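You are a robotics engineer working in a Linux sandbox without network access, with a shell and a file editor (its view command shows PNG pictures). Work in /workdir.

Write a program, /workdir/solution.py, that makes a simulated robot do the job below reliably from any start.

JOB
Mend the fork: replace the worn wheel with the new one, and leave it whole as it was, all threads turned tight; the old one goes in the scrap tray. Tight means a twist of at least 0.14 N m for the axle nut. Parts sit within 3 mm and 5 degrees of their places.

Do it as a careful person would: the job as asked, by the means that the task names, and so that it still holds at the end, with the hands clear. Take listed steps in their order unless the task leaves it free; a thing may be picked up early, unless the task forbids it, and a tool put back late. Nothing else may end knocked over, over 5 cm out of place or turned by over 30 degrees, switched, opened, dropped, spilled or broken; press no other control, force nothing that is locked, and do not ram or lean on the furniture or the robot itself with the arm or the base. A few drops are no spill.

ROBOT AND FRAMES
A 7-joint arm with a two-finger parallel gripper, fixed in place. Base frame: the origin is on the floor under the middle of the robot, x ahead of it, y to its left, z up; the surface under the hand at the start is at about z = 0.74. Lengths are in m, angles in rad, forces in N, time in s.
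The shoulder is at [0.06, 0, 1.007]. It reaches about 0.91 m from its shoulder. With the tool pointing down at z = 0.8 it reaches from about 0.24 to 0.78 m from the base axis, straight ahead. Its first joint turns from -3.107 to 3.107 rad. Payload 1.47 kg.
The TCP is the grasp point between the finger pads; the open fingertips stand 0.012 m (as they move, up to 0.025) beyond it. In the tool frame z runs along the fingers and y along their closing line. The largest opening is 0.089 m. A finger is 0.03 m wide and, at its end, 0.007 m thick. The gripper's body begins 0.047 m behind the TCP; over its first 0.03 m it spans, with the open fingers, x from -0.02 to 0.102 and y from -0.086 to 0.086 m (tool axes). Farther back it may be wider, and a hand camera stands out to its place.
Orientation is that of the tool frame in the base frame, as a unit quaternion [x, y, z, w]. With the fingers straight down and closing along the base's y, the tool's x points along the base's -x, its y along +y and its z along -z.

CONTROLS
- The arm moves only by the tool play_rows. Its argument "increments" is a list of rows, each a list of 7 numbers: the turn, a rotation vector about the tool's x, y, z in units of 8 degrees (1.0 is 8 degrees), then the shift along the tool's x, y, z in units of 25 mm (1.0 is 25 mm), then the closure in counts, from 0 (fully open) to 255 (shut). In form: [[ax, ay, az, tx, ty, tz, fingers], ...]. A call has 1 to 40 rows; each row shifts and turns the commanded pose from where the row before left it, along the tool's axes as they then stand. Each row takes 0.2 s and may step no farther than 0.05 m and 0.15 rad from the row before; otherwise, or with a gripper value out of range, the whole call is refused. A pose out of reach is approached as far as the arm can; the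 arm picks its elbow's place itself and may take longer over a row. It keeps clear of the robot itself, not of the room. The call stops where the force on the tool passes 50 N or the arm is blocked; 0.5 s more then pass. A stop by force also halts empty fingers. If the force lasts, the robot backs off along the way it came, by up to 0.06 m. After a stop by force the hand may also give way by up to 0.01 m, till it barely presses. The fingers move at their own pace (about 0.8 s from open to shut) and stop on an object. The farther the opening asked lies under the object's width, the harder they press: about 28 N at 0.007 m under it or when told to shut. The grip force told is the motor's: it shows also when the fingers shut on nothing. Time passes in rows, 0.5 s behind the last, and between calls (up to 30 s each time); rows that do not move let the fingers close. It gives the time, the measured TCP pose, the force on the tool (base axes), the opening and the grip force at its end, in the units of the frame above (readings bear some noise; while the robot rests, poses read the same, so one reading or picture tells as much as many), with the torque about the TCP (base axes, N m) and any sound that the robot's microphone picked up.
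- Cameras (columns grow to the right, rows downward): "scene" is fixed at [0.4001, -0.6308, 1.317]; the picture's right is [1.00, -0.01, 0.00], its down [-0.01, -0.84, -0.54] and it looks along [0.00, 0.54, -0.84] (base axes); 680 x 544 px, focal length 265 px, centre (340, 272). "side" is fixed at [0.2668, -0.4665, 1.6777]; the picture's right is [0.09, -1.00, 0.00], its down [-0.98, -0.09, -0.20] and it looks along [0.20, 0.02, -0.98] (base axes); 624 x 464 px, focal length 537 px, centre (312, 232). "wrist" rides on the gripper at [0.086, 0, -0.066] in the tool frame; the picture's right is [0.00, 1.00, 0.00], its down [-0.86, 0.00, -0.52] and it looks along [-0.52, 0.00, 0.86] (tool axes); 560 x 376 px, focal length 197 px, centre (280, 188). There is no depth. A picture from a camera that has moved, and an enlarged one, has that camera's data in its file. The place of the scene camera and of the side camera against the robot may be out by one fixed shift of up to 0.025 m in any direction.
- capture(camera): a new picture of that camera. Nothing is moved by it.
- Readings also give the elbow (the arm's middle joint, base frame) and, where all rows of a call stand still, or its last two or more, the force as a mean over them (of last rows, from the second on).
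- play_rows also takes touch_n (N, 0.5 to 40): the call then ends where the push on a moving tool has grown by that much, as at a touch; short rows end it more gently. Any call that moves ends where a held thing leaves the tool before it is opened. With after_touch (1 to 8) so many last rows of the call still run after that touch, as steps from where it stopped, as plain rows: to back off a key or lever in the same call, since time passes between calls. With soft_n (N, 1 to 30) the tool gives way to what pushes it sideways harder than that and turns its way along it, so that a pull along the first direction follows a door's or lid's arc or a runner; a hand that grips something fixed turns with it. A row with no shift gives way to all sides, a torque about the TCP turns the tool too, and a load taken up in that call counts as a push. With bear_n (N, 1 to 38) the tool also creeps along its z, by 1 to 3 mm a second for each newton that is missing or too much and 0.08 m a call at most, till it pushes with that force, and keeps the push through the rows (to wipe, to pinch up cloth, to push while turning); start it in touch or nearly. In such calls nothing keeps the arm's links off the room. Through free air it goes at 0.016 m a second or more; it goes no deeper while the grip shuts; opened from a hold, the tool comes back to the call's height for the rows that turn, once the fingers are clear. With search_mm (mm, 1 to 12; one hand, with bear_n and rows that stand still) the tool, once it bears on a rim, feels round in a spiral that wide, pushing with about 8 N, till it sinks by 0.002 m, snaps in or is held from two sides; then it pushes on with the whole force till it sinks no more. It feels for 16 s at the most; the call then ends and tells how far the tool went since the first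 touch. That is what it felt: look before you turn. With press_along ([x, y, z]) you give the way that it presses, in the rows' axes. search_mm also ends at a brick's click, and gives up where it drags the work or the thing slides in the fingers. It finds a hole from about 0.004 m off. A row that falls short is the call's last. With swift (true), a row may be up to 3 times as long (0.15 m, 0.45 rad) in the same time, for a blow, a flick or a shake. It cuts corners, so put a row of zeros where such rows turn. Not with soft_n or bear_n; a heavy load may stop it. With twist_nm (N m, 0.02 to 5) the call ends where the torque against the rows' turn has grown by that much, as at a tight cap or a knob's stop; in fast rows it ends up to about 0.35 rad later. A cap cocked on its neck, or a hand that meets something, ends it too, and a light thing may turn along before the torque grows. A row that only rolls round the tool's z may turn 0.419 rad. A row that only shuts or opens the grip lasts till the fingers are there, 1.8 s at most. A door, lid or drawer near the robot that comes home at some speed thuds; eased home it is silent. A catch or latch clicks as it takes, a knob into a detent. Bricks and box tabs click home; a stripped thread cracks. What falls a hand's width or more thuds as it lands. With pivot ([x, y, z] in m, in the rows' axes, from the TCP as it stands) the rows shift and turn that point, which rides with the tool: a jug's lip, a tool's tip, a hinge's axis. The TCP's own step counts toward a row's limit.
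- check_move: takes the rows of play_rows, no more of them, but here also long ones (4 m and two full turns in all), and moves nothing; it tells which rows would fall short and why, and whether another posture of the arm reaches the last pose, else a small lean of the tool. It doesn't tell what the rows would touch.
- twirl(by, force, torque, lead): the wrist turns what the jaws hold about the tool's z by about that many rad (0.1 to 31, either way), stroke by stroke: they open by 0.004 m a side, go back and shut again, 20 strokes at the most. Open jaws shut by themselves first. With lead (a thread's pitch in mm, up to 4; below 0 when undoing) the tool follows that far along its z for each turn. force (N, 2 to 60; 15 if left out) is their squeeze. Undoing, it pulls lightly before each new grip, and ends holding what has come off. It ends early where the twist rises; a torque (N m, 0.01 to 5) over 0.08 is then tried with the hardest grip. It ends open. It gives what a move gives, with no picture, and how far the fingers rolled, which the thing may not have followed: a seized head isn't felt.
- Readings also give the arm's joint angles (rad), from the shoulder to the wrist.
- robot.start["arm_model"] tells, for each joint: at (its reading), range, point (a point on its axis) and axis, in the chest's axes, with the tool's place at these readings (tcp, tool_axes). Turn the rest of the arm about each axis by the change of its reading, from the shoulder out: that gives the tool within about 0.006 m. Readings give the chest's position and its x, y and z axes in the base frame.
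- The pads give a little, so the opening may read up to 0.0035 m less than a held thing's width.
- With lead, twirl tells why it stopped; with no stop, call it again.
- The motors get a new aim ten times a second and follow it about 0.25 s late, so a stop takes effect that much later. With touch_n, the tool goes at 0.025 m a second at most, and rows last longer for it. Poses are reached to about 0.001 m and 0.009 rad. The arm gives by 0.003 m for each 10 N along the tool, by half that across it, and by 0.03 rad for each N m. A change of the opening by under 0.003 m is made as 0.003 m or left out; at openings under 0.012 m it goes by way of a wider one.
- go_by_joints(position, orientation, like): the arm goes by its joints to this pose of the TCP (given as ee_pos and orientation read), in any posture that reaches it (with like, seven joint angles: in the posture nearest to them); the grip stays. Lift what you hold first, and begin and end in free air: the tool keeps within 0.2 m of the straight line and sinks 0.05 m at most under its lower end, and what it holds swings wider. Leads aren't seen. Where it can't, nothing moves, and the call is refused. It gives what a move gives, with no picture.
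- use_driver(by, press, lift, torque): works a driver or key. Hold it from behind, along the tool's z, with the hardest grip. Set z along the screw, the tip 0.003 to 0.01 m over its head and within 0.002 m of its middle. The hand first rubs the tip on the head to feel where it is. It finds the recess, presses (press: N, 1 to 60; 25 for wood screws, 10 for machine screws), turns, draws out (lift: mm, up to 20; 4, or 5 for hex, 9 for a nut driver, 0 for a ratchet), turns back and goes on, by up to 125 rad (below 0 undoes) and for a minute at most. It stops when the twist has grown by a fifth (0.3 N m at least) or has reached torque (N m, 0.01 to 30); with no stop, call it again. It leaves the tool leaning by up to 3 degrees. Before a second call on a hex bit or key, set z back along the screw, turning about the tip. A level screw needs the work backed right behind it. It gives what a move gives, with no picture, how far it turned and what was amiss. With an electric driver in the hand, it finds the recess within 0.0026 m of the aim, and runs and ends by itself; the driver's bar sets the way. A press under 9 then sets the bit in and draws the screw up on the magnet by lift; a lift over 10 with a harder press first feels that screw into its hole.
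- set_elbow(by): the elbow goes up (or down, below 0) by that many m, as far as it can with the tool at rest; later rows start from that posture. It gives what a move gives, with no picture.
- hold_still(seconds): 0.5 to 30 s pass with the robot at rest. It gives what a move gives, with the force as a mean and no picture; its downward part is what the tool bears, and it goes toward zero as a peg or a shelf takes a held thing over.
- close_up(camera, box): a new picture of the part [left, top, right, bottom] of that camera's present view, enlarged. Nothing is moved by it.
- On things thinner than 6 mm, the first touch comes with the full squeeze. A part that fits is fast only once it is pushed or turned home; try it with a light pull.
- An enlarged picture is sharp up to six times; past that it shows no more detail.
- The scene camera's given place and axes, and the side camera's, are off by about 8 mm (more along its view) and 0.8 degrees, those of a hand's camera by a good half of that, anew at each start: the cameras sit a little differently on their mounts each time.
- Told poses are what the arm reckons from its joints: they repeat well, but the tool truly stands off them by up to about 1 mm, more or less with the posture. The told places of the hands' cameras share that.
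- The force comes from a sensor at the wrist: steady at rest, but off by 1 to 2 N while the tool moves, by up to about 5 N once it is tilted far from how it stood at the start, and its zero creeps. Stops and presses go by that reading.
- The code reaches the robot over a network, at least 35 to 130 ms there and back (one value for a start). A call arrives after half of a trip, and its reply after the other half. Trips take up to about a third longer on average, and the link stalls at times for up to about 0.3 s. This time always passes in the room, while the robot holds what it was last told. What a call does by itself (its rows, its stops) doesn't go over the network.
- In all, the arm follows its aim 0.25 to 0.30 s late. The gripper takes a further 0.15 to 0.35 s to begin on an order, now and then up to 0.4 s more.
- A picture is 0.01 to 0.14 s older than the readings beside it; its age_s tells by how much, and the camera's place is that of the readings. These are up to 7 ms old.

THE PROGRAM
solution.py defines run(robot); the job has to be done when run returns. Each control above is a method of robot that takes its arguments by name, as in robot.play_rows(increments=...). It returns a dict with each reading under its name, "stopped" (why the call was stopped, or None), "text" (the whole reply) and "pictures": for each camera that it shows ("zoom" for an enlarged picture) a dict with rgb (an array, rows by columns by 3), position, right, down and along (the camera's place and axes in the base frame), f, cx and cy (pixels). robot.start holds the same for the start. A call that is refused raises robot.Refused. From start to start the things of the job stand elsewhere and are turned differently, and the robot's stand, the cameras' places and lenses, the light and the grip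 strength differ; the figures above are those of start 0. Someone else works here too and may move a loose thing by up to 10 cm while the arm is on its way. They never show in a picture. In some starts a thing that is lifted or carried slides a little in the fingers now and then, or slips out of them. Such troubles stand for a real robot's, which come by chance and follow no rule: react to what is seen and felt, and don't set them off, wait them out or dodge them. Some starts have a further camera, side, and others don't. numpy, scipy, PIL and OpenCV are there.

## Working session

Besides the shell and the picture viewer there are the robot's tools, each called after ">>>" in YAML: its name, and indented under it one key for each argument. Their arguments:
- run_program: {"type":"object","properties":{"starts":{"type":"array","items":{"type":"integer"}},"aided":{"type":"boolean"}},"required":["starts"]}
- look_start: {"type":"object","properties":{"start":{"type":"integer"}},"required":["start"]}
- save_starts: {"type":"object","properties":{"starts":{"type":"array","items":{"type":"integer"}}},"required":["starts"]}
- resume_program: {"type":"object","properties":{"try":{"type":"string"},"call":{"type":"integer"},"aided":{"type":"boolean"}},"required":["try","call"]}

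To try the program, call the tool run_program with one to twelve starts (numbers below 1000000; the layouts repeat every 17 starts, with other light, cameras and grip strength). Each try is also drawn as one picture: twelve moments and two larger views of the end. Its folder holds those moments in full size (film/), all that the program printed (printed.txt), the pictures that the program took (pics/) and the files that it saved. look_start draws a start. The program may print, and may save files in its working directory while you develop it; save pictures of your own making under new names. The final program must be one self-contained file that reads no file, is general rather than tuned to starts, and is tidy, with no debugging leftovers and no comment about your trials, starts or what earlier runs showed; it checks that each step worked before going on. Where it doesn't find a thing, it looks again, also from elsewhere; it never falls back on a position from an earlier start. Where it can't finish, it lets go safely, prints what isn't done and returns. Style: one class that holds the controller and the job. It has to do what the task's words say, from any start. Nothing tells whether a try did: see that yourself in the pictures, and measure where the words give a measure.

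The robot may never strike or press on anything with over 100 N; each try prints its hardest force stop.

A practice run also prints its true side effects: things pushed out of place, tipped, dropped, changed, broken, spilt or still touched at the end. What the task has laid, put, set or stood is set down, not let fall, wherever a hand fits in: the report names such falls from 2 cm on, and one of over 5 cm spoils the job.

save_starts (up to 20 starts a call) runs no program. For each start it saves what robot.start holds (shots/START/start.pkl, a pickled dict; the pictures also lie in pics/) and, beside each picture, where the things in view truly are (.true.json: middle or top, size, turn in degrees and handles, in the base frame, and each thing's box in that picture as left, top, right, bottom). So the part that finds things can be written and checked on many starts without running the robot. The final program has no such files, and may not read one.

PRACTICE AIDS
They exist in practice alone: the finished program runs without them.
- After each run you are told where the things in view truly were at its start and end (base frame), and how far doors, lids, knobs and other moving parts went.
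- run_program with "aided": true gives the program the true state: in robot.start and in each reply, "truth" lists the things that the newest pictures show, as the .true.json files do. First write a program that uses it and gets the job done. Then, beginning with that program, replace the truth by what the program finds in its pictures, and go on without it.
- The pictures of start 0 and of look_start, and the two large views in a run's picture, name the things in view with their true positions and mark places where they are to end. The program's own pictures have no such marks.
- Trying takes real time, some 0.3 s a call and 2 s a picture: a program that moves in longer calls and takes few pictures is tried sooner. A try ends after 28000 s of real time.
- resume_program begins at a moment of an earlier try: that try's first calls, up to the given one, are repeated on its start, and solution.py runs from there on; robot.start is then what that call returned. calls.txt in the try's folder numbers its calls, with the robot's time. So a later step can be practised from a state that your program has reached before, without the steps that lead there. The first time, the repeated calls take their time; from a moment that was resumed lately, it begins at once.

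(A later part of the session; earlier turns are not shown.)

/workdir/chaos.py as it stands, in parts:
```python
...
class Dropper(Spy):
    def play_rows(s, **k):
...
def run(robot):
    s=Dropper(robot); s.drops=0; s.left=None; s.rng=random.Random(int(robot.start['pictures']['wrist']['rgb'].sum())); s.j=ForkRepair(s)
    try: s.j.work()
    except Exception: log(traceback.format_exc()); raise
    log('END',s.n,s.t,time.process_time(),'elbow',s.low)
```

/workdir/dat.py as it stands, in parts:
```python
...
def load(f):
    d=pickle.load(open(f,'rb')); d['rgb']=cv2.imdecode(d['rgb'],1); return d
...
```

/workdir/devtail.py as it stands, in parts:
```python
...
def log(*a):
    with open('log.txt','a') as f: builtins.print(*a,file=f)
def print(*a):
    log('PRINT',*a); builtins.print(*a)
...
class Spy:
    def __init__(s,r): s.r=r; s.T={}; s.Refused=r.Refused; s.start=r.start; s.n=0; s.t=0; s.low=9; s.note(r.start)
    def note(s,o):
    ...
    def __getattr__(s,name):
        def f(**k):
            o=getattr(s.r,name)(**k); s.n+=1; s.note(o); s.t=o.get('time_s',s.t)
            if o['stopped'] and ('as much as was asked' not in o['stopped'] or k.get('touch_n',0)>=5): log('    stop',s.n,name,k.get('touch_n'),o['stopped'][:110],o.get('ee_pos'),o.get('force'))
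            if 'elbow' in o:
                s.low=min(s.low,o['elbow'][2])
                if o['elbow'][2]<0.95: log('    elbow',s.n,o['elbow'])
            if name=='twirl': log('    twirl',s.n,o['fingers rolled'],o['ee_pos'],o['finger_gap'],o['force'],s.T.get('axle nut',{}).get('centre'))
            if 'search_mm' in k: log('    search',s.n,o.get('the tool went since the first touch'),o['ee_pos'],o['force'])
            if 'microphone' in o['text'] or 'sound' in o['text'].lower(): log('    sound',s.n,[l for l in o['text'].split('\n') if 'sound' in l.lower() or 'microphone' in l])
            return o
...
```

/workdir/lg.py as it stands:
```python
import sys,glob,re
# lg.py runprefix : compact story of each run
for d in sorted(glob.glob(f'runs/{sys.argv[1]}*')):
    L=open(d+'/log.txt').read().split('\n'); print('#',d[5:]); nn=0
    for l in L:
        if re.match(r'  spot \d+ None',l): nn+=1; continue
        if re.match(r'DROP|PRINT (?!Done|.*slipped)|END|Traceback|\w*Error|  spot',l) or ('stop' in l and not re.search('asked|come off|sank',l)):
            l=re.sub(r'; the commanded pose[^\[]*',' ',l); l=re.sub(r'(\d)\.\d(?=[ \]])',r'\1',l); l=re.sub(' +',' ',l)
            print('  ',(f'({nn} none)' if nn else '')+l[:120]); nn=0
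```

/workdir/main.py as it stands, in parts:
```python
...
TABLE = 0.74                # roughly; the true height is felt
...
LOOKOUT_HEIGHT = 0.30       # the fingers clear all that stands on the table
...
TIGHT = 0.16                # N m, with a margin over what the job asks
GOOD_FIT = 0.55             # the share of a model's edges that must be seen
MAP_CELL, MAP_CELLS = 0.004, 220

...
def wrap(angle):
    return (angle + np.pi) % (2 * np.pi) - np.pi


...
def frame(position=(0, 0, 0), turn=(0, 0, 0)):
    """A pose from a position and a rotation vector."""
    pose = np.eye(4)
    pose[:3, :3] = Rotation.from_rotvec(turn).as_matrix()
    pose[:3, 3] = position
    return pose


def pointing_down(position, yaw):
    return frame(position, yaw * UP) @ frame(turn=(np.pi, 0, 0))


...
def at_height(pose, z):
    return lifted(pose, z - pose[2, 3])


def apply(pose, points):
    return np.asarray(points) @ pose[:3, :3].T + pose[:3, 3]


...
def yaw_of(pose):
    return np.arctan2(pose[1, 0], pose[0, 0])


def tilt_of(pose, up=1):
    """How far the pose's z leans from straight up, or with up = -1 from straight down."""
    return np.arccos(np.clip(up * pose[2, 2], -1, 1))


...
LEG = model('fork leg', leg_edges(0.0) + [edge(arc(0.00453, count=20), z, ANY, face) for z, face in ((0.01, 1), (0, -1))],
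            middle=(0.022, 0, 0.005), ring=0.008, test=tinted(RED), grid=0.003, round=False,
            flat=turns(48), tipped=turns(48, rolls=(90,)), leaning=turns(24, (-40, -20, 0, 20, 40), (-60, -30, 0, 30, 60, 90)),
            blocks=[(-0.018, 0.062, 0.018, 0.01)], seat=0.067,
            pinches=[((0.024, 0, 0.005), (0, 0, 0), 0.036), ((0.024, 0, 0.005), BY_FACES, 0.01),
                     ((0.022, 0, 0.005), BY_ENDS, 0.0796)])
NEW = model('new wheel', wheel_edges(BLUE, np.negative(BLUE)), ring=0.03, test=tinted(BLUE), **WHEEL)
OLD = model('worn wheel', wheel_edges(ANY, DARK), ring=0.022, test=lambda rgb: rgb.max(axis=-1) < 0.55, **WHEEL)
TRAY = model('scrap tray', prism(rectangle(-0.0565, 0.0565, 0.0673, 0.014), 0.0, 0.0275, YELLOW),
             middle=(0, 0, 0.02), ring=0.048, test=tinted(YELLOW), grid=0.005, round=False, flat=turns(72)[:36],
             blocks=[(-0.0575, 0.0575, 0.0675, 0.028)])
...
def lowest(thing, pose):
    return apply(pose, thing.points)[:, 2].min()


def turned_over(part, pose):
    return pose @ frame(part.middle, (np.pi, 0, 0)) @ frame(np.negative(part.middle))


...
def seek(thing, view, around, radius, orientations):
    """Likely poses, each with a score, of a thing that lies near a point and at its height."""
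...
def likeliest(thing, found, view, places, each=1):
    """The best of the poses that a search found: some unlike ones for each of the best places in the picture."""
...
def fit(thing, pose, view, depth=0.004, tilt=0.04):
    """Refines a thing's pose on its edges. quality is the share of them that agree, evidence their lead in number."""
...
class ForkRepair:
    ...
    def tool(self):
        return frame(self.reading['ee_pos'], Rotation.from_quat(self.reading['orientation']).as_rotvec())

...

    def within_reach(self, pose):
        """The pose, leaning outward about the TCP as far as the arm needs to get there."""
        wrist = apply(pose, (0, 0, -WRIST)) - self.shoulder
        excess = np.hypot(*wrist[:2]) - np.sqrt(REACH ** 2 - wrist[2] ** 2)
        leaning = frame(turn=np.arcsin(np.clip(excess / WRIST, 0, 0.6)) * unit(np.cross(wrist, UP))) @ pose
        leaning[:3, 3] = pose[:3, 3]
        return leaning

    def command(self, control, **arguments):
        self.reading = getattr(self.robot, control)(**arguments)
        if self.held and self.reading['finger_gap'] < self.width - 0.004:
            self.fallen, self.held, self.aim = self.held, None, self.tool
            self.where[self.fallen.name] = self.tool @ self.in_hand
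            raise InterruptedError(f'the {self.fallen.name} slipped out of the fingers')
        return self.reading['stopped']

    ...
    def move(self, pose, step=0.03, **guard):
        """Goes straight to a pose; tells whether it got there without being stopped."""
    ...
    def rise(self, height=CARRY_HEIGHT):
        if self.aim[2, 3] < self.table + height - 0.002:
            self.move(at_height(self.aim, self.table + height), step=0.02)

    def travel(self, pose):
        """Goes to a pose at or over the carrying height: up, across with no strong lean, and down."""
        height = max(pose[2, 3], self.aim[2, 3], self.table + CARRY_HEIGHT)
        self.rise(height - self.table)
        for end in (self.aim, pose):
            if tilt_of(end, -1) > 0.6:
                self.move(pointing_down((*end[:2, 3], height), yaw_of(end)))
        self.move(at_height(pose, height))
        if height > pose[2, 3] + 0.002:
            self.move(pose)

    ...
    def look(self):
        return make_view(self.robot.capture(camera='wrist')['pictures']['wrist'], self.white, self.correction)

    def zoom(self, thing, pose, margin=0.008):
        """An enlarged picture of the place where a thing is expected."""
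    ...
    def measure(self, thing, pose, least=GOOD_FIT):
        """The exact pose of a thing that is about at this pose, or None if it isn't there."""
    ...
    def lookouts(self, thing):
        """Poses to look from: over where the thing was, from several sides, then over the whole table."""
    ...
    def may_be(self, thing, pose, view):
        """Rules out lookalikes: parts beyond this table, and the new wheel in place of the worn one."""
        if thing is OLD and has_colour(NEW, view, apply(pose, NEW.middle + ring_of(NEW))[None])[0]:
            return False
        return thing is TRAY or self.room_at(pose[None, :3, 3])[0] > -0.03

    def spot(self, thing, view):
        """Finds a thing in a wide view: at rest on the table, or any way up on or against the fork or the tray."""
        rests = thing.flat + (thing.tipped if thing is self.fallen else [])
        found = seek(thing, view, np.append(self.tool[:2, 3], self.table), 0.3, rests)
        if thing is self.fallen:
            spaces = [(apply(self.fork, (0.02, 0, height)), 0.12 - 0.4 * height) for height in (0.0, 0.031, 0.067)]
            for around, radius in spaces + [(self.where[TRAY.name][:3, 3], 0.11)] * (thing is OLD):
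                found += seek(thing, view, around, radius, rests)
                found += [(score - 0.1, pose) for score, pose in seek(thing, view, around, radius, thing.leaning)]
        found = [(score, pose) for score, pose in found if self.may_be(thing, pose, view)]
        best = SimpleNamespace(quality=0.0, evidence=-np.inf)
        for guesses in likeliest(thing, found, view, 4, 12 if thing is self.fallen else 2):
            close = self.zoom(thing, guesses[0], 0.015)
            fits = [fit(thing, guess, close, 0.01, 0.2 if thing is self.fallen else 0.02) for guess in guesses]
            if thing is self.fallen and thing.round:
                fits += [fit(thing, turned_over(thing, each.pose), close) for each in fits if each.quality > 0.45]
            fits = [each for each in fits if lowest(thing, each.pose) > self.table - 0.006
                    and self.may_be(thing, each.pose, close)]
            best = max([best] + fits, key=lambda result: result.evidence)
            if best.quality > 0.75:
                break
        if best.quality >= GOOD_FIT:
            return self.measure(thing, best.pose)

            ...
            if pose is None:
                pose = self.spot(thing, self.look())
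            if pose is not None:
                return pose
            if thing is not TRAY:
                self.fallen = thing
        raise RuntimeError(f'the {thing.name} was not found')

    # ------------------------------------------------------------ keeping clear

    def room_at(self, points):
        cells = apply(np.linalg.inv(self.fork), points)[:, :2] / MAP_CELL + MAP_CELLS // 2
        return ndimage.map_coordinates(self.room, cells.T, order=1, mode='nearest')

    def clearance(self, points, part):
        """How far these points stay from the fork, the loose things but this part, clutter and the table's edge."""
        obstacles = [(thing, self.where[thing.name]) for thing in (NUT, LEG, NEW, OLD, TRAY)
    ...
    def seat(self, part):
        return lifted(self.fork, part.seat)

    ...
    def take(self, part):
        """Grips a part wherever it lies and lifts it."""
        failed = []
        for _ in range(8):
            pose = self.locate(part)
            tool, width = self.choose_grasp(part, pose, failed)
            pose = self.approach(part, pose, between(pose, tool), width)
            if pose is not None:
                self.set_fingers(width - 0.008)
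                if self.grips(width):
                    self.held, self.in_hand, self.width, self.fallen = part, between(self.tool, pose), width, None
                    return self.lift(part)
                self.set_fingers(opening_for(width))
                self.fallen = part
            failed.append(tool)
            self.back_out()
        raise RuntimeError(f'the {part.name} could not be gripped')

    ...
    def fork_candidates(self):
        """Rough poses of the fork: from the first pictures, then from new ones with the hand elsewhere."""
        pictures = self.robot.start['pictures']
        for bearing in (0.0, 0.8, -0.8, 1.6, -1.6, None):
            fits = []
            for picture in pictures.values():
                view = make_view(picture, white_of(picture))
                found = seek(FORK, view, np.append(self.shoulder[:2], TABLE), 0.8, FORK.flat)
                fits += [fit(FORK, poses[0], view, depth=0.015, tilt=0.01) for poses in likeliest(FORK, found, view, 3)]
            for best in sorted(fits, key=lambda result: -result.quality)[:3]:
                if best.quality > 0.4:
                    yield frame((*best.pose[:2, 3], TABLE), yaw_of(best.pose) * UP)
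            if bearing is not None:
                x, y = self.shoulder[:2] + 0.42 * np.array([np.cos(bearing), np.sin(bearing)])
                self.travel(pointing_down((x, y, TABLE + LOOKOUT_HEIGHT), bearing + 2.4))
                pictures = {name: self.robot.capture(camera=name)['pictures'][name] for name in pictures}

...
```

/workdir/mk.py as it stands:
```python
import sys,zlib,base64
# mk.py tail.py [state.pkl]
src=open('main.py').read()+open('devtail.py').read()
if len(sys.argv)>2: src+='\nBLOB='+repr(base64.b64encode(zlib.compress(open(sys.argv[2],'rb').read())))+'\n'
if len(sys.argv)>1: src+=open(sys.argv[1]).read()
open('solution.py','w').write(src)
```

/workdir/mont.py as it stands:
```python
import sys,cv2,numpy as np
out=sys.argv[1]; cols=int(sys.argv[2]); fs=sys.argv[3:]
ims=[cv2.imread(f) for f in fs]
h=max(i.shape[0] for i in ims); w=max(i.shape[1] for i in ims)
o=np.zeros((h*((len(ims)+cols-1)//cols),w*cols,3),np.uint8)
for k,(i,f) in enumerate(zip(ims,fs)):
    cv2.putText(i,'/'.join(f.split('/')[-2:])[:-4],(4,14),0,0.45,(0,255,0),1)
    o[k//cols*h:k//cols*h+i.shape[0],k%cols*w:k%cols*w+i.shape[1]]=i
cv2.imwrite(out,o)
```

```bash
cd /workdir && sed -n '101,135p;205,222p;240,275p' runs/024_start70/log.txt | cut -c1-150
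```

```text
== 226 568s transfer new wheel mount
  measure 229 new wheel q1.00 [-150.4  -11.4   -0. ] y44.8 t0.0 err [-0.1 -0.1 -0.2] true tilt 0
  choose_grasp 229 [-150.4  -11.4   20.9] y89.4 t180.0 0.0756 cpu0.1
  measure 237 new wheel q1.00 [-150.3  -11.5   -0. ] y44.8 t0.0 err [ 0.  -0.2 -0.2] true tilt 0
  measure 240 new wheel q1.00 [-150.2  -11.4   -0. ] y44.8 t0.0 err [ 0.2 -0.1 -0.2] true tilt 0
  measure 245 new wheel q1.00 [-150.   -11.5   -0. ] y44.8 t0.0 err [ 0.3 -0.2 -0.2] true tilt 0
  choose_grasp 245 [-150.   -11.5   20.9] y64.5 t180.0 0.0756 cpu0.1
  measure 253 new wheel q1.00 [-150.2  -11.6   -0. ] y44.8 t0.0 err [ 0.2 -0.3 -0.2] true tilt 0
  measure 256 new wheel q1.00 [-150.3  -11.6   -0. ] y44.8 t0.0 err [ 0.1 -0.3 -0.2] true tilt 0
  measure 261 new wheel q1.00 [-150.1  -11.5   -0. ] y44.8 t0.0 err [ 0.3 -0.2 -0.2] true tilt 0
  choose_grasp 261 [-150.1  -11.5   20.9] y22.7 t180.0 0.0756 cpu0.1
  measure 269 new wheel q1.00 [-150.1  -11.9   -0. ] y44.8 t0.0 err [ 0.3 -0.5 -0.2] true tilt 0
  measure 272 new wheel q1.00 [-150.4  -11.8   -0. ] y44.8 t0.0 err [-0.  -0.4 -0.2] true tilt 0
  measure 275 new wheel q1.00 [-150.3  -12.    -0. ] y44.8 t0.0 err [ 0.1 -0.6 -0.2] true tilt 0
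  choose_grasp 275 [-150.3  -12.    20.9] y-94.3 t180.0 0.0756 cpu0.1
  measure 283 new wheel q1.00 [-150.   -11.5   -0. ] y44.8 t0.0 err [ 0.3 -0.1 -0.2] true tilt 0
  measure 286 new wheel q1.00 [-150.2  -11.4   -0. ] y44.8 t0.0 err [ 0.2 -0.1 -0.2] true tilt 0
  measure 290 new wheel q1.00 [-150.3  -11.4   -0. ] y44.8 t0.0 err [ 0.1 -0.  -0.2] true tilt 0
  choose_grasp 290 [-150.3  -11.4   20.9] y-9.0 t180.0 0.0756 cpu0.1
  measure 298 new wheel q1.00 [-150.2  -11.8   -0. ] y44.8 t0.0 err [ 0.2 -0.5 -0.2] true tilt 0
  measure 301 new wheel q1.00 [-150.2  -11.7   -0. ] y44.8 t0.0 err [ 0.2 -0.4 -0.2] true tilt 0
  measure 304 new wheel q1.00 [-150.3  -11.9   -0. ] y44.8 t0.0 err [ 0.1 -0.5 -0.2] true tilt 0
  choose_grasp 304 [-148.4  -11.8   21.6] y-177.4 t168.8 0.0756 cpu0.1
  measure 312 new wheel q1.00 [-150.2  -11.4   -0. ] y44.8 t0.0 err [ 0.1 -0.  -0.2] true tilt 0
  measure 315 new wheel q1.00 [-150.4  -11.5   -0. ] y44.8 t0.0 err [-0.  -0.1 -0.2] true tilt 0
  measure 320 new wheel q1.00 [-149.9  -11.5   -0. ] y44.8 t0.0 err [ 0.4 -0.1 -0.2] true tilt 0
  choose_grasp 320 [-149.9  -11.5   20.9] y-37.0 t180.0 0.0756 cpu0.1
  measure 328 new wheel q1.00 [-150.1  -11.5   -0. ] y44.8 t0.0 err [ 0.2 -0.2 -0.2] true tilt 0
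  measure 331 new wheel q1.00 [-150.1  -11.6   -0. ] y44.8 t0.0 err [ 0.3 -0.3 -0.2] true tilt 0
  measure 334 new wheel q1.00 [-150.5  -11.8   -0. ] y44.8 t0.0 err [-0.1 -0.5 -0.2] true tilt 0
  choose_grasp 334 [-145.9  -13.6   23.7] y158.7 t157.5 0.0756 cpu0.1
  measure 339 new wheel q1.00 [-150.8  -11.2    0. ] y44.8 t0.0 err [-0.5  0.1 -0.2] true tilt 0
  measure 341 new wheel q0.93 [-151.1  -11.     0.2] y44.8 t0.0 err [-0.7  0.3 -0. ] true tilt 0
  inhand 343 q0.93 [ 2.   5.1 -1.5] t23.2 0.0757 F [-0.8, 1.1, 0.7] err [-0.7  0.2 -0.6] true tilt 0
  parking_pose 344 [-130.4  -89.8   -0. ] y66.1 t0.0 cpu0.4
  choose_grasp 603 [-126.6  -74.5   21.7] y-159.9 t168.8 0.0756 cpu0.1
  measure 608 new wheel q0.94 [-128.9  -74.6    0.2] y44.8 t0.0 err [-1.   0.5  0. ] true tilt 0
  measure 610 new wheel q0.90 [-128.9  -74.8    0.5] y44.8 t0.0 err [-1.   0.2  0.3] true tilt 0
  inhand 612 q0.90 [ 1.9  1.2 -1.1] t11.5 0.0757 F [-0.5, 0.1, 0.2] err [-1.5 -0.3 -0.7] true tilt 0
  parking_pose 613 [-127.2 -149.7   -0. ] y24.6 t0.0 cpu0.4
  inhand 615 q0.90 [ 2.1  1.3 -1.3] t11.4 0.0757 F [-0.3, -0.1, -2.0] err [-0.9 -0.6 -0.1] true tilt 0
  inhand 617 q0.90 [ 2.   1.5 -1.4] t11.3 0.0757 F [0.0, -0.2, -1.7] err [-0.6  0.2 -0.7] true tilt 1
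  lower 618 0.4 off [ 0.1 -0.1] [-0.4, -0.6, -0.2]
  measure 623 new wheel q0.99 [-125.9 -149.5   -0. ] y24.9 t0.0 err [ 0.1 -0.2 -0.2] true tilt 0
  choose_grasp 623 [-125.9 -149.5   20.9] y177.6 t180.0 0.0756 cpu0.1
  measure 628 new wheel q0.91 [-126.5 -149.5    0.2] y24.9 t0.0 err [-0.5 -0.2  0. ] true tilt 0
  measure 630 new wheel q0.83 [-126.9 -149.5    0.4] y24.9 t0.0 err [-0.9 -0.2  0.2] true tilt 0
  inhand 632 q0.83 [-0.3 -0.1  0.4] t0.4 0.0753 F [-0.1, -0.1, -0.7] err [-1.3  0.  -0.8] true tilt 0
  inhand 635 q0.84 [-0.4 -0.1  0.6] t0.4 0.0753 F [-0.3, -0.5, -1.9] err [-1.4  0.  -0.3] true tilt 0
  inhand 637 q0.84 [-0.6  0.5  0.7] t0.4 0.0753 F [-0.3, -0.2, -1.8] err [-1.2  1.  -0.3] true tilt 0
    stop 639 play_rows 6 stopped in row 34: the force on the tool changed by as much as was asked; the commanded pose now lies on the r [0.3804, 0.424
  lower 639 0.9 off [-0.4 -0.1] [-0.4, -0.9, -0.1]
  measure 642 new wheel q0.87 [ 0.1 -0.2 31.8] y-0.0 t0.0 err [-0.9  0.3 -0.4] true tilt 0
DROP 680 axle nut from [-10.2 -24.5 134.9] to [-20.3 -45.7  13.7] tilt 0
PRINT Trying again: the axle nut slipped out of the fingers.
  measure 685 axle nut q0.92 [-19.4 -45.6   3.7] y-135.2 t0.0 err [ 1.   0.1 -3.5] true tilt 0
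  spot 685 [-19.4 -45.6   3.7] y-135.2 t0.0 cpu3.0
  choose_grasp 685 [-22.4 -54.8  34.8] y-108.1 t157.5 0.0257 cpu0.1
  measure 690 axle nut q0.93 [-20.9 -46.3   6.7] y-135.2 t0.0 err [-0.6 -0.6 -0.5] true tilt 0
  measure 692 axle nut q0.92 [-21.  -46.6   6.5] y-135.2 t0.0 err [-0.7 -0.9 -0.7] true tilt 0
  inhand 694 q0.75 [ 8.6 -4.2 -4.3] t22.4 0.0261 F [-0.1, -0.2, -0.2] err [-0.2  0.1 -0.4] true tilt 0
DROP 697 axle nut from [-23.5 -54.1 169.5] to [  37.1 -228.3   13.7] tilt 90
PRINT Trying again: the axle nut slipped out of the fingers.
  measure 702 axle nut q0.91 [  38.6 -222.    13. ] y179.0 t90.0 err [ 1.4 -0.3 -0.7] true tilt 90
  spot 702 [  38.6 -222.    13. ] y179.0 t90.0 cpu2.0
  choose_grasp 702 [  38.3 -237.5   31.8] y89.0 t157.5 0.0257 cpu0.1
  measure 707 axle nut q0.64 [  37.4 -221.    14. ] y179.5 t90.0 err [0.2 0.7 0.3] true tilt 90
  measure 709 axle nut q0.85 [  37.4 -221.8   12.7] y179.5 t90.0 err [ 0.2 -0.1 -1. ] true tilt 90
  inhand 711 q0.74 [-21.2   0.3  12.8] t67.9 0.0257 F [-0.4, -0.3, -0.1] err [-0.8 -0.4 -2.6] true tilt 90
DROP 714 axle nut from [  36.7 -236.5   91.1] to [  37.8 -227.6   13.7] tilt 90
PRINT Trying again: the axle nut slipped out of the fingers.
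  measure 719 axle nut q0.87 [  38.4 -220.4   12.7] y179.6 t90.0 err [ 0.6  0.6 -1. ] true tilt 90
  spot 719 [  38.4 -220.4   12.7] y179.6 t90.0 cpu1.4
  choose_grasp 719 [  38.3 -236.    31.5] y89.6 t157.5 0.0257 cpu0.1
  measure 724 axle nut q0.64 [  38.5 -222.4   12.7] y-179.5 t90.0 err [ 0.7 -1.4 -1. ] true tilt 90
  measure 726 axle nut q0.80 [  37.7 -220.7   12.7] y179.4 t90.0 err [-0.1  0.3 -1. ] true tilt 90
  inhand 728 q0.71 [-21.8   0.2  11.3] t68.8 0.0257 F [-0.2, -0.1, -0.2] err [-0.3 -0.2 -3.9] true tilt 90
  parking_pose 729 [ -31.7 -119.8    7.4] y0.0 t46.8 cpu0.4
  inhand 731 q0.68 [-21.8   0.8  11.5] t68.1 0.0257 F [-0.7, -0.5, -0.9] err [ 2.3 -0.2 -2.1] true tilt 45
  inhand 734 q0.71 [-22.4   0.5  11.9] t68.4 0.0257 F [-0.2, -0.4, -0.8] err [ 3.   0.  -2.6] true tilt 46
  parking_pose 734 [-105.7    0.6    7.3] y0.2 t46.4 cpu0.3
  inhand 738 q0.65 [-19.9   0.3  10.9] t67.8 0.0257 F [-0.6, 0.4, -0.6] err [ 0.8  0.2 -0.8] true tilt 46
  inhand 741 q0.66 [-18.9  -0.1   9.8] t67.3 0.0257 F [-0.1, 0.4, -0.4] err [-0.1 -0.1 -0.8] true tilt 47
  parking_pose 741 [-109.1  -90.2    7.1] y-0.8 t45.3 cpu0.4
  inhand 745 q0.66 [-21.6   0.7  11.5] t67.9 0.0257 F [-0.3, -0.1, -1.0] err [ 2.7  0.2 -2.1] true tilt 47
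  inhand 748 q0.66 [-20.9   0.1  11.1] t67.7 0.0257 F [0.1, -0.3, -0.6] err [ 1.4  0.7 -2. ] true tilt 47
PRINT Stopped: no place was found to set the axle nut down. Not done: screw the axle nut tight; check the tray and clear the hand.
  parking_pose 748 [  73.  -135.     7.1] y-0.2 t45.7 cpu0.5
  inhand 751 q0.72 [-23.5   0.8  12.3] t68.2 0.0257 F [-0.7, 0.3, -0.8] err [ 3.9  0.7 -3.1] true tilt 46
```

```bash
cd /workdir && sed -n '226,246p' runs/024_start70/calls.txt | tr '\n' ';'; cat > tl.py <<'EOF'

def run(robot):
    r=robot.start; print(r['text'][:900]); print(r['joint angles'], r['elbow'])
    print(robot.check_move(increments=[[0,0,0,0,0,1,0]]*4)['text'])
    print(robot.play_rows(increments=[[0,0,0,0,0,0.2,0]]*10)['text'])
EOF
python mk.py tl.py; python - <<'EOF'
import pickle
d=pickle.load(open('/workdir/shots/0/start.pkl','rb')); print(d['arm_model'])
EOF
```

```text
226 568.5 s close_up;227 571.4 s play_rows;228 572.2 s play_rows;229 572.2 s close_up;230 573.5 s play_rows;231 574.3 s play_rows;232 575.1 s play_rows;233 575.9 s play_rows;234 576.7 s play_rows;235 577.7 s play_rows;236 578.7 s play_rows;237 578.8 s close_up;238 579.6 s play_rows;239 580.4 s play_rows;240 580.4 s close_up;241 581.3 s play_rows;242 582.2 s play_rows;243 583.0 s play_rows;244 583.7 s play_rows;245 583.8 s close_up;246 584.8 s play_rows;{'at': [-0.99815, -0.14259, -0.01257, 1.77448, -0.00035, 1.50988, 2.13105], 'range': [[-3.05433, 3.05433], [-2.02458, 2.05949], [-3.05433, 3.05433], [-0.05236, 3.15905], [-3.05433, 3.05433], [-1.65806, 3.10669], [-3.05433, 3.05433]], 'point': [[0.06, 0.0, 0.0], [0.06, 0.0, 0.0], [0.0374, 0.035, 0.29], [0.065, -0.009, 0.2975], [0.2491, -0.3027, 0.354], [0.2491, -0.3027, 0.354], [0.2896, -0.367, 0.2569]], 'axis': [[0.0, 0.0, 1.0], [0.8405, 0.5419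, 0.0], [-0.077, 0.1195, 0.9898], [0.8471, 0.5314, 0.0018], [0.5305, -0.8455, -0.061], [0.8471, 0.5314, 0.0014], [0.0011, 0.0009, -1.0]], 'slides': [False, False, False, False, False, False, False], 'tcp': [0.2898, -0.3668, 0.1071], 'tool_axes': [[-1.0, -0.0001, -0.0011], [-0.0001, 1.0, 0.0009], [0.0011, 0.0009, -1.0]]}
```

>>> resume_program:
  try: "024_start70"
  call: 236
  aided: true

```text
start 70: the program ran to its end; ended at 580 s after 2 calls; force stops 0; side effects: none; picture: runs/025_start70/film.png
truly, at the start (base frame, m): new wheel middle [0.267, 0.523, 0.757], turned 92.0 degrees; red fork leg middle [0.397, 0.409, 0.812], turned -45.0 degrees; axle nut middle [0.382, 0.424, 0.824], turned -45.0 degrees; worn wheel middle [0.382, 0.424, 0.789], turned -45.0 degrees; scrap tray top [0.49, 0.231, 0.744], turned -48.0 degrees; scrap tray middle [0.49, 0.231, 0.754], turned -48.0 degrees
truly, at the end (base frame, m): new wheel middle [0.267, 0.523, 0.757], turned 92.0 degrees; red fork leg middle [0.313, 0.281, 0.745], turned -45.0 degrees; axle nut middle [0.262, 0.375, 0.747], turned 151.0 degrees; worn wheel middle [0.491, 0.23, 0.761], turned -78.0 degrees; scrap tray top [0.49, 0.231, 0.744], turned -48.0 degrees; fork leaflet middle [0.581, 0.513, 0.873], turned -46.0 degrees; roller bearing middle [0.117, 0.654, 0.744], turned 116.0 degrees; scrap tray middle [0.49, 0.231, 0.754], turned -48.0 degrees; shaft nut middle [0.053, 0.598, 0.747], turned -45.0 degrees; orange star wheel middle [0.099, 0.742, 0.747], turned 47.0 degrees; belt pulley middle [0.007, 0.665, 0.748], turned -45.0 degrees
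time_s: 578.7
ee_pos: [0.3129, 0.4621, 0.8736]
orientation: [0.501, 0.865, 0.013, -0.002]
force: [0.3, 0.3, -0.1]
torque: [-0.05, 0.05, 0.02]
finger_gap: 0.0889
gripper_force: 0.2
joint angles: [3.06, -1.147, -1.559, 1.888, -1.176, 1.429, -0.305]
elbow: [0.33, 0.0311, 1.128]
out of reach, approached as far as the arm can: row 2 (row 2: joint 1 at its end (1 is at the shoulder); short by 0.007 m and 0.052 rad)
joints allow a turn about the tool's z of: [3.316, -2.793]
chest position: [-0.0, -0.0002, 1.007]
chest axes: [[1.0, 0.0, 0.0], [0.0, 1.0, 0.0], [0.0, 0.0, 1.0]]
[3.06, -1.147, -1.559, 1.888, -1.176, 1.429, -0.305] [0.33, 0.0311, 1.128]
would fall short: row 1, 2, 3, 4 (row 1: joint 1 at its end (1 is at the shoulder); short by 0.009 m and 0.0 rad; another posture of the arm reaches the last pose)
time_s: 580.1
ee_pos: [0.3142, 0.4616, 0.8593]
orientation: [0.505, 0.863, 0.014, -0.002]
force: [0.7, 0.6, 0.1]
torque: [-0.11, 0.11, 0.01]
finger_gap: 0.0889
gripper_force: 0.1
joint angles: [3.06, -1.201, -1.559, 1.899, -1.232, 1.442, -0.283]
elbow: [0.3359, 0.03, 1.1139]
out of reach, approached as far as the arm can: row 4 (row 4: joint 1 at its end (1 is at the shoulder); short by 0.006 m and 0.0 rad)
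joints allow a turn about the tool's z of: [3.316, -2.793]
chest position: [-0.0, -0.0002, 1.007]
chest axes: [[1.0, 0.0, 0.0], [0.0, 1.0, 0.0], [0.0, 0.0, 1.0]]
```

```bash
cd /workdir && sed -n '/stop 66/,/spot 131/p' runs/024_start72/log.txt | cut -c1-150; ls runs/024_start72/pics | grep png | sed -n '18,45p' | tr '\n' ' '; cat runs/024_start72/pics/004_*.json | head -c 600; grep -n "corr" runs/024_start72/log.txt
```

```text
    stop 66 play_rows 15 stopped in row 16: the held thing left the tool; the commanded pose is now the measured one [0.2192, 0.52, 0.8668] [-0.1, -0.
PRINT Trying again: the worn wheel slipped out of the fingers.
  measure 71 worn wheel q0.65 [-17.8 -12.6 104.7] y-3.1 t90.0 err [-17.1   4.5  55.8] true tilt 0
  spot 71 [-17.8 -12.6 104.7] y-3.1 t90.0 cpu9.3
  choose_grasp 71 [-16.9   2.8 113. ] y86.9 t157.5 0.0756 cpu0.1
  measure 76 worn wheel q0.18 None 
  measure 82 worn wheel q0.77 [-26.   11.3 108.1] y-178.7 t90.0 err [-25.9  -6.6  59.2] true tilt 0
  spot 82 [-26.   11.3 108.1] y-178.7 t90.0 cpu10.2
  choose_grasp 82 [-25.7  -4.1 116.3] y91.3 t157.5 0.0756 cpu0.1
  measure 87 worn wheel q0.26 None 
  measure 96 worn wheel q0.78 [-28.4   9.4 105.5] y1.2 t90.0 err [-28.3  -8.6  56.6] true tilt 0
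  spot 96 [-28.4   9.4 105.5] y1.2 t90.0 cpu9.3
  choose_grasp 96 [-28.1  -2.6 114.4] y91.2 t180.0 0.0756 cpu0.1
  measure 101 worn wheel q0.16 None 
  measure 106 worn wheel q0.71 [-28.8   8.2 107.1] y-0.3 t90.0 err [-29.2  -9.7  58.2] true tilt 0
  spot 106 [-28.8   8.2 107.1] y-0.3 t90.0 cpu11.2
  choose_grasp 106 [-34.3  -9.3 123. ] y179.7 t161.3 0.0350 cpu0.1
  measure 111 worn wheel q0.49 [-33.    8.6 110.3] y0.1 t90.0 err [-33.2  -9.4  61.4] true tilt 0
  measure 120 worn wheel q0.70 [68.7  0.2 44.1] y0.1 t20.2 err [74.4 -0.7 11.7] true tilt 0
  spot 120 [68.7  0.2 44.1] y0.1 t20.2 cpu11.1
  choose_grasp 120 [75.9 -0.3 63.8] y160.2 t159.8 0.0756 cpu0.1
  measure 125 worn wheel q0.38 None 
  measure 131 worn wheel q0.93 [ 0.1  0.2 31.2] y0.1 t0.0 err [-0.2 -0.2 -0.2] true tilt 0
  spot 131 [ 0.1  0.2 31.2] y0.1 t0.0 cpu7.2
068_zoom.png 073_zoom.png 075_zoom.png 077_zoom.png 082_wrist.png 083_zoom.png 084_zoom.png 090_zoom.png 094_wrist.png 095_zoom.png 097_zoom.png 102_zoom.png 106_wrist.png 107_zoom.png 109_zoom.png 110_zoom.png 111_zoom.png 112_zoom.png 117_zoom.png 120_wrist.png 121_zoom.png 123_zoom.png 128_zoom.png 132_wrist.png 133_zoom.png 135_zoom.png 136_zoom.png 137_zoom.png {"position": [0.0443, 0.4239, 1.106], "right": [0.0, 1.0, 0.0001], "down": [0.8564, -0.0001, 0.5162], "along": [0.5162, 0.0001, -0.8564], "f": 197.0, "cx": 280.0, "cy": 188.0, "age_s": 0.023}8:  corr [-1.1  0.7 -1.1] [-56.   18.5  10.7] fork [219.7 519.6 740.1] -0.08405347242798793 {'new wheel': '[-113.9   83.    -0.2] y0.1 t0.0', 'scrap tray': '[180.9 -42.1  -0.1] y175.0 t0.0'}
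```

```bash
cd /workdir && P=runs/024_start72/pics; python mont.py my/m.png 3 $P/082_wrist.png $P/083_zoom.png $P/084_zoom.png $P/094_wrist.png $P/095_zoom.png $P/097_zoom.png $P/120_wrist.png $P/121_zoom.png $P/133_zoom.png
```

```text
(no output)
```

View /workdir/my/m.png

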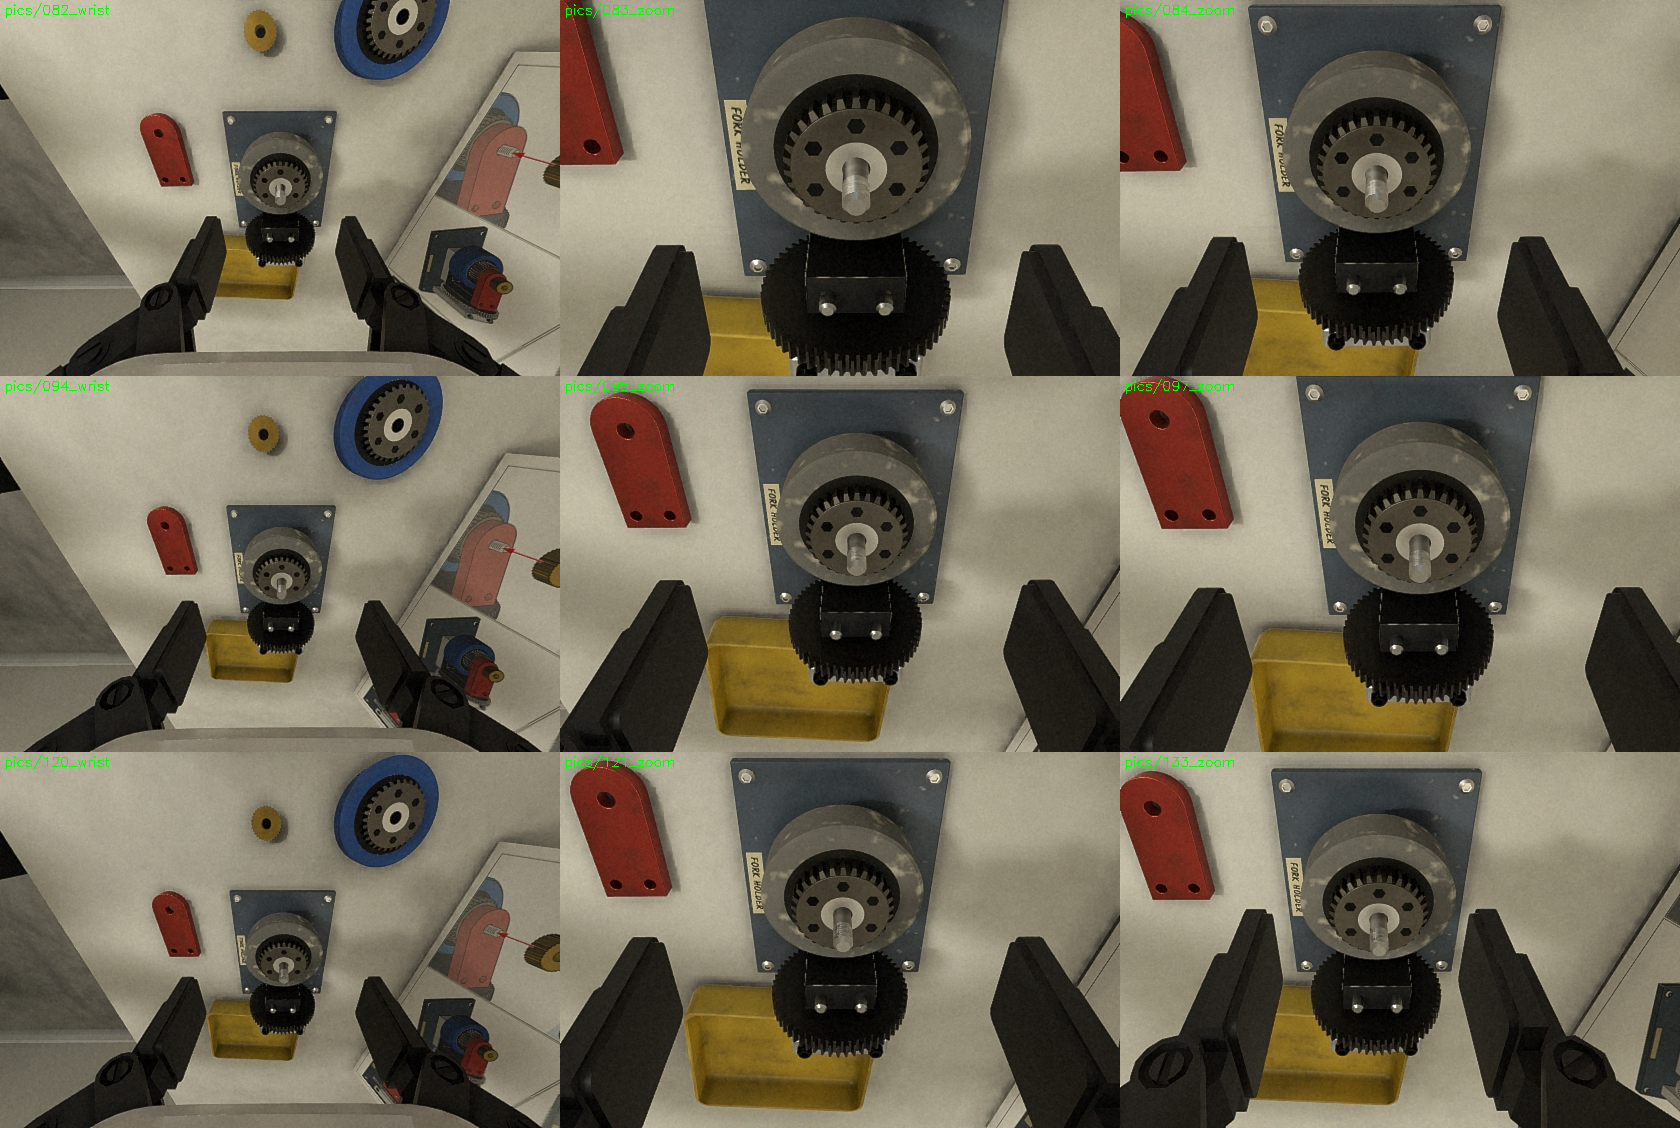

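```bash
cd /workdir && cat > tl.py <<'EOF'

def run(robot):
    r=robot.start
    T=frame(r['ee_pos'],Rotation.from_quat(r['orientation']).as_rotvec())
    r=robot.play_rows(increments=[[0,0,0,0,0,-1,0]]*9); print(r['ee_pos'],r['joint angles'])
    b=np.arctan2(r['ee_pos'][1],r['ee_pos'][0]-0.06)
    P=pointing_down((0.06+0.48*np.cos(b),0.48*np.sin(b),1.1),yaw_of(T))
    try:
        r=robot.go_by_joints(position=P[:3,3].tolist(),orientation=Rotation.from_matrix(P[:3,:3]).as_quat().tolist(),like=[b,0,0,1.6,0,1.5,-wrap(yaw_of(P)-b)])
        print(r['text'])
    except robot.Refused as e: print('refused',e)
EOF
python mk.py tl.py
```

```text
(no output)
```

>>> resume_program:
  try: "024_start70"
  call: 236
  aided: true

```text
start 70: the program ran to its end; ended at 584 s after 2 calls; force stops 0; side effects: none; picture: runs/026_start70/film.png
truly, at the start (base frame, m): new wheel middle [0.267, 0.523, 0.757], turned 92.0 degrees; red fork leg middle [0.397, 0.409, 0.812], turned -45.0 degrees; axle nut middle [0.382, 0.424, 0.824], turned -45.0 degrees; worn wheel middle [0.382, 0.424, 0.789], turned -45.0 degrees; scrap tray top [0.49, 0.231, 0.744], turned -48.0 degrees; scrap tray middle [0.49, 0.231, 0.754], turned -48.0 degrees
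truly, at the end (base frame, m): new wheel middle [0.267, 0.523, 0.757], turned 92.0 degrees; red fork leg middle [0.313, 0.281, 0.745], turned -45.0 degrees; axle nut middle [0.262, 0.375, 0.747], turned 151.0 degrees; worn wheel middle [0.491, 0.23, 0.761], turned -78.0 degrees; scrap tray top [0.49, 0.231, 0.744], turned -48.0 degrees; fork leaflet middle [0.581, 0.513, 0.873], turned -46.0 degrees; scrap tray middle [0.49, 0.231, 0.754], turned -48.0 degrees
[0.3119, 0.4567, 1.078] [3.063, -0.599, -1.569, 1.539, -0.599, 1.571, -0.607]
time_s: 584.1
ee_pos: [0.2917, 0.4206, 1.0995]
orientation: [0.502, 0.865, 0.001, 0.001]
force: [0.5, -0.1, -0.2]
torque: [0.01, 0.08, 0.01]
finger_gap: 0.0889
gripper_force: 0.0
joint angles: [1.23, 0.01, -0.162, 1.649, 0.002, 1.48, -1.023]
elbow: [0.086, 0.049, 1.2991]
chest position: [-0.0, -0.0002, 1.007]
chest axes: [[1.0, 0.0, 0.0], [0.0, 1.0, 0.0], [0.0, 0.0, 1.0]]
```

```bash
cd /workdir && python - <<'EOF'
s=open('main.py').read()
def rep(a,b,n=1):
    global s
    assert s.count(a)==n,(a,s.count(a))
    s=s.replace(a,b)
i=s.index('    def spot(self, thing, view):'); j=s.index('    # ------------------------------------------------------------ keeping clear')
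s=s[:i]+'''    def guesses_for(self, thing, view):
        """Groups of likely poses in a wide view: upright on the table, or for a fallen part also back in its seat
        or any way up on or against the fork or the tray."""
        table = [(np.append(self.tool[:2, 3], self.table), 0.3)]
        searches = [(table, thing.flat, 2)]
        if thing is self.fallen:
            yield [self.seat(thing)]
            perches = [(apply(self.fork, (0.02, 0, height)), 0.12 - 0.4 * height)
                       for height in (0.0, NEW.seat, LEG.seat) if height <= thing.seat]
            perches += [(self.where[TRAY.name][:3, 3], 0.11)] * (thing is OLD)
            searches = [(table + perches, thing.flat, 3), (table + perches, thing.tipped, 6), (perches, thing.leaning, 8)]
        for spaces, orientations, each in searches:
            found = [result for around, radius in spaces for result in seek(thing, view, around, radius, orientations)]
            yield from likeliest(thing, [result for result in found if self.may_be(thing, result[1], view)], view, 3, each)

    def spot(self, thing, view):
        """Looks closely at the likely places in a wide view; gives the thing's pose, or None."""
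        best = SimpleNamespace(quality=0.0, evidence=-np.inf)
        for guesses in self.guesses_for(thing, view):
            close = self.zoom(thing, guesses[0], 0.015)
            fits = [fit(thing, guess, close, 0.01, 0.2 if thing is self.fallen else 0.02) for guess in guesses]
            if thing is self.fallen and thing.round:
                fits += [fit(thing, turned_over(thing, each.pose), close) for each in fits if each.quality > 0.45]
            fits = [each for each in fits if lowest(thing, each.pose) > self.table - 0.006
                    and self.may_be(thing, each.pose, close)]
            best = max([best] + fits, key=lambda result: result.evidence)
            if best.quality > SURE_FIT:
                break
        if best.quality >= GOOD_FIT:
            return self.measure(thing, best.pose)

    def locate(self, thing, skip=0):
        """Finds a loose thing, looking from one place after another; the first few may be skipped."""
        for lookout in list(self.lookouts(thing))[skip:]:
            self.travel(lookout)
            known = thing.name in self.where and thing is not self.fallen
            pose = self.measure(thing, self.where[thing.name]) if known else None
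            if pose is None:
                pose = self.spot(thing, self.look())
            if pose is not None:
                return pose
            if thing is not TRAY:
                self.fallen = thing
        raise RuntimeError(f'the {thing.name} was not found')

'''+s[j:]
rep('''GOOD_FIT = 0.55             # the share of a model's edges that must be seen
''','''GOOD_FIT, SURE_FIT = 0.55, 0.85     # the share of a model's edges that must be seen, and that ends a search
''')
rep('''            pose = self.locate(part)
            tool, width''','''            pose = self.locate(part, skip=len(failed) // 2)
            tool, width''')
rep('''        for end in (self.aim, pose):
            if tilt_of(end, -1) > 0.6:
                self.move(pointing_down((*end[:2, 3], height), yaw_of(end)))
        self.move(at_height(pose, height))
''','''        self.straighten_over(self.aim, height)
        if not self.held:
            self.unwind()
        self.straighten_over(pose, height)
        self.move(at_height(pose, height))
''')
rep('''    def travel(self, pose):''','''    def straighten_over(self, pose, height):
        if tilt_of(pose, -1) > 0.6:
            self.move(pointing_down((*pose[:2, 3], height), yaw_of(pose)))

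    def unwind(self):
        """Brings the arm back to its plain posture, elbow up, if it has wound far away from that."""
        joints, bearing = self.reading['joint angles'], self.bearing(self.tool)
        if max(abs(wrap(joints[0] - bearing)), abs(joints[2]), abs(joints[4])) > 1.0:
            self.rise(LOOKOUT_HEIGHT + 0.05)
            pose = self.over_table(bearing, 0.48, LOOKOUT_HEIGHT + 0.05, 0.0)
            self.command('go_by_joints', position=pose[:3, 3].tolist(), like=[bearing, 0, 0, 1.6, 0, 1.5, 0],
                         orientation=Rotation.from_matrix(pose[:3, :3]).as_quat().tolist())
            self.aim = self.tool

    def travel(self, pose):''')
rep('''    def within_reach(self, pose):''','''    def over_table(self, bearing, radius, height, roll):
        x, y = self.shoulder[:2] + radius * np.array([np.cos(bearing), np.sin(bearing)])
        return pointing_down((x, y, self.table + height), bearing + roll)

    def within_reach(self, pose):''')
rep('''                x, y = self.shoulder[:2] + 0.42 * np.array([np.cos(bearing), np.sin(bearing)])
                self.travel(pointing_down((x, y, TABLE + LOOKOUT_HEIGHT), bearing + 2.4))
''','''                self.travel(self.over_table(bearing, 0.42, LOOKOUT_HEIGHT, 2.4))
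''')
open('main.py','w').write(s)
s=open('devtail.py').read()
s=s.replace("            if name=='twirl':","""            if 'joint angles' in o and abs(o['orientation'][2])+abs(o['orientation'][3])<0.1:
                J=o['joint angles']; w=max(abs(wrap(J[0]-np.arctan2(o['ee_pos'][1],o['ee_pos'][0]-0.06))),abs(J[2]),abs(J[4])); s.wound=max(s.wound,w)
            if name=='go_by_joints': log('UNWIND',s.n,'was',round(s.wound,2),o['joint angles']); s.wound=0
            if 'out of reach' in o['text']: log('SHORT',s.n,[l for l in o['text'].split('\\n') if 'out of reach' in l][0][47:])
            if name=='twirl':""",1)
s=s.replace("s.low=9;","s.low=9; s.wound=0;").replace("'elbow',s.low)","'elbow',s.low,'wound',round(s.wound,2))")
open('devtail.py','w').write(s)
s=open('chaos.py').read().replace("'elbow',s.low)","'elbow',s.low,'wound',round(s.wound,2))"); open('chaos.py','w').write(s)
s=open('lg.py').read().replace("DROP|PRINT","DROP|UNWIND|SHORT|PRINT"); open('lg.py','w').write(s)
EOF
python mk.py chaos.py
```

```text
(no output)
```

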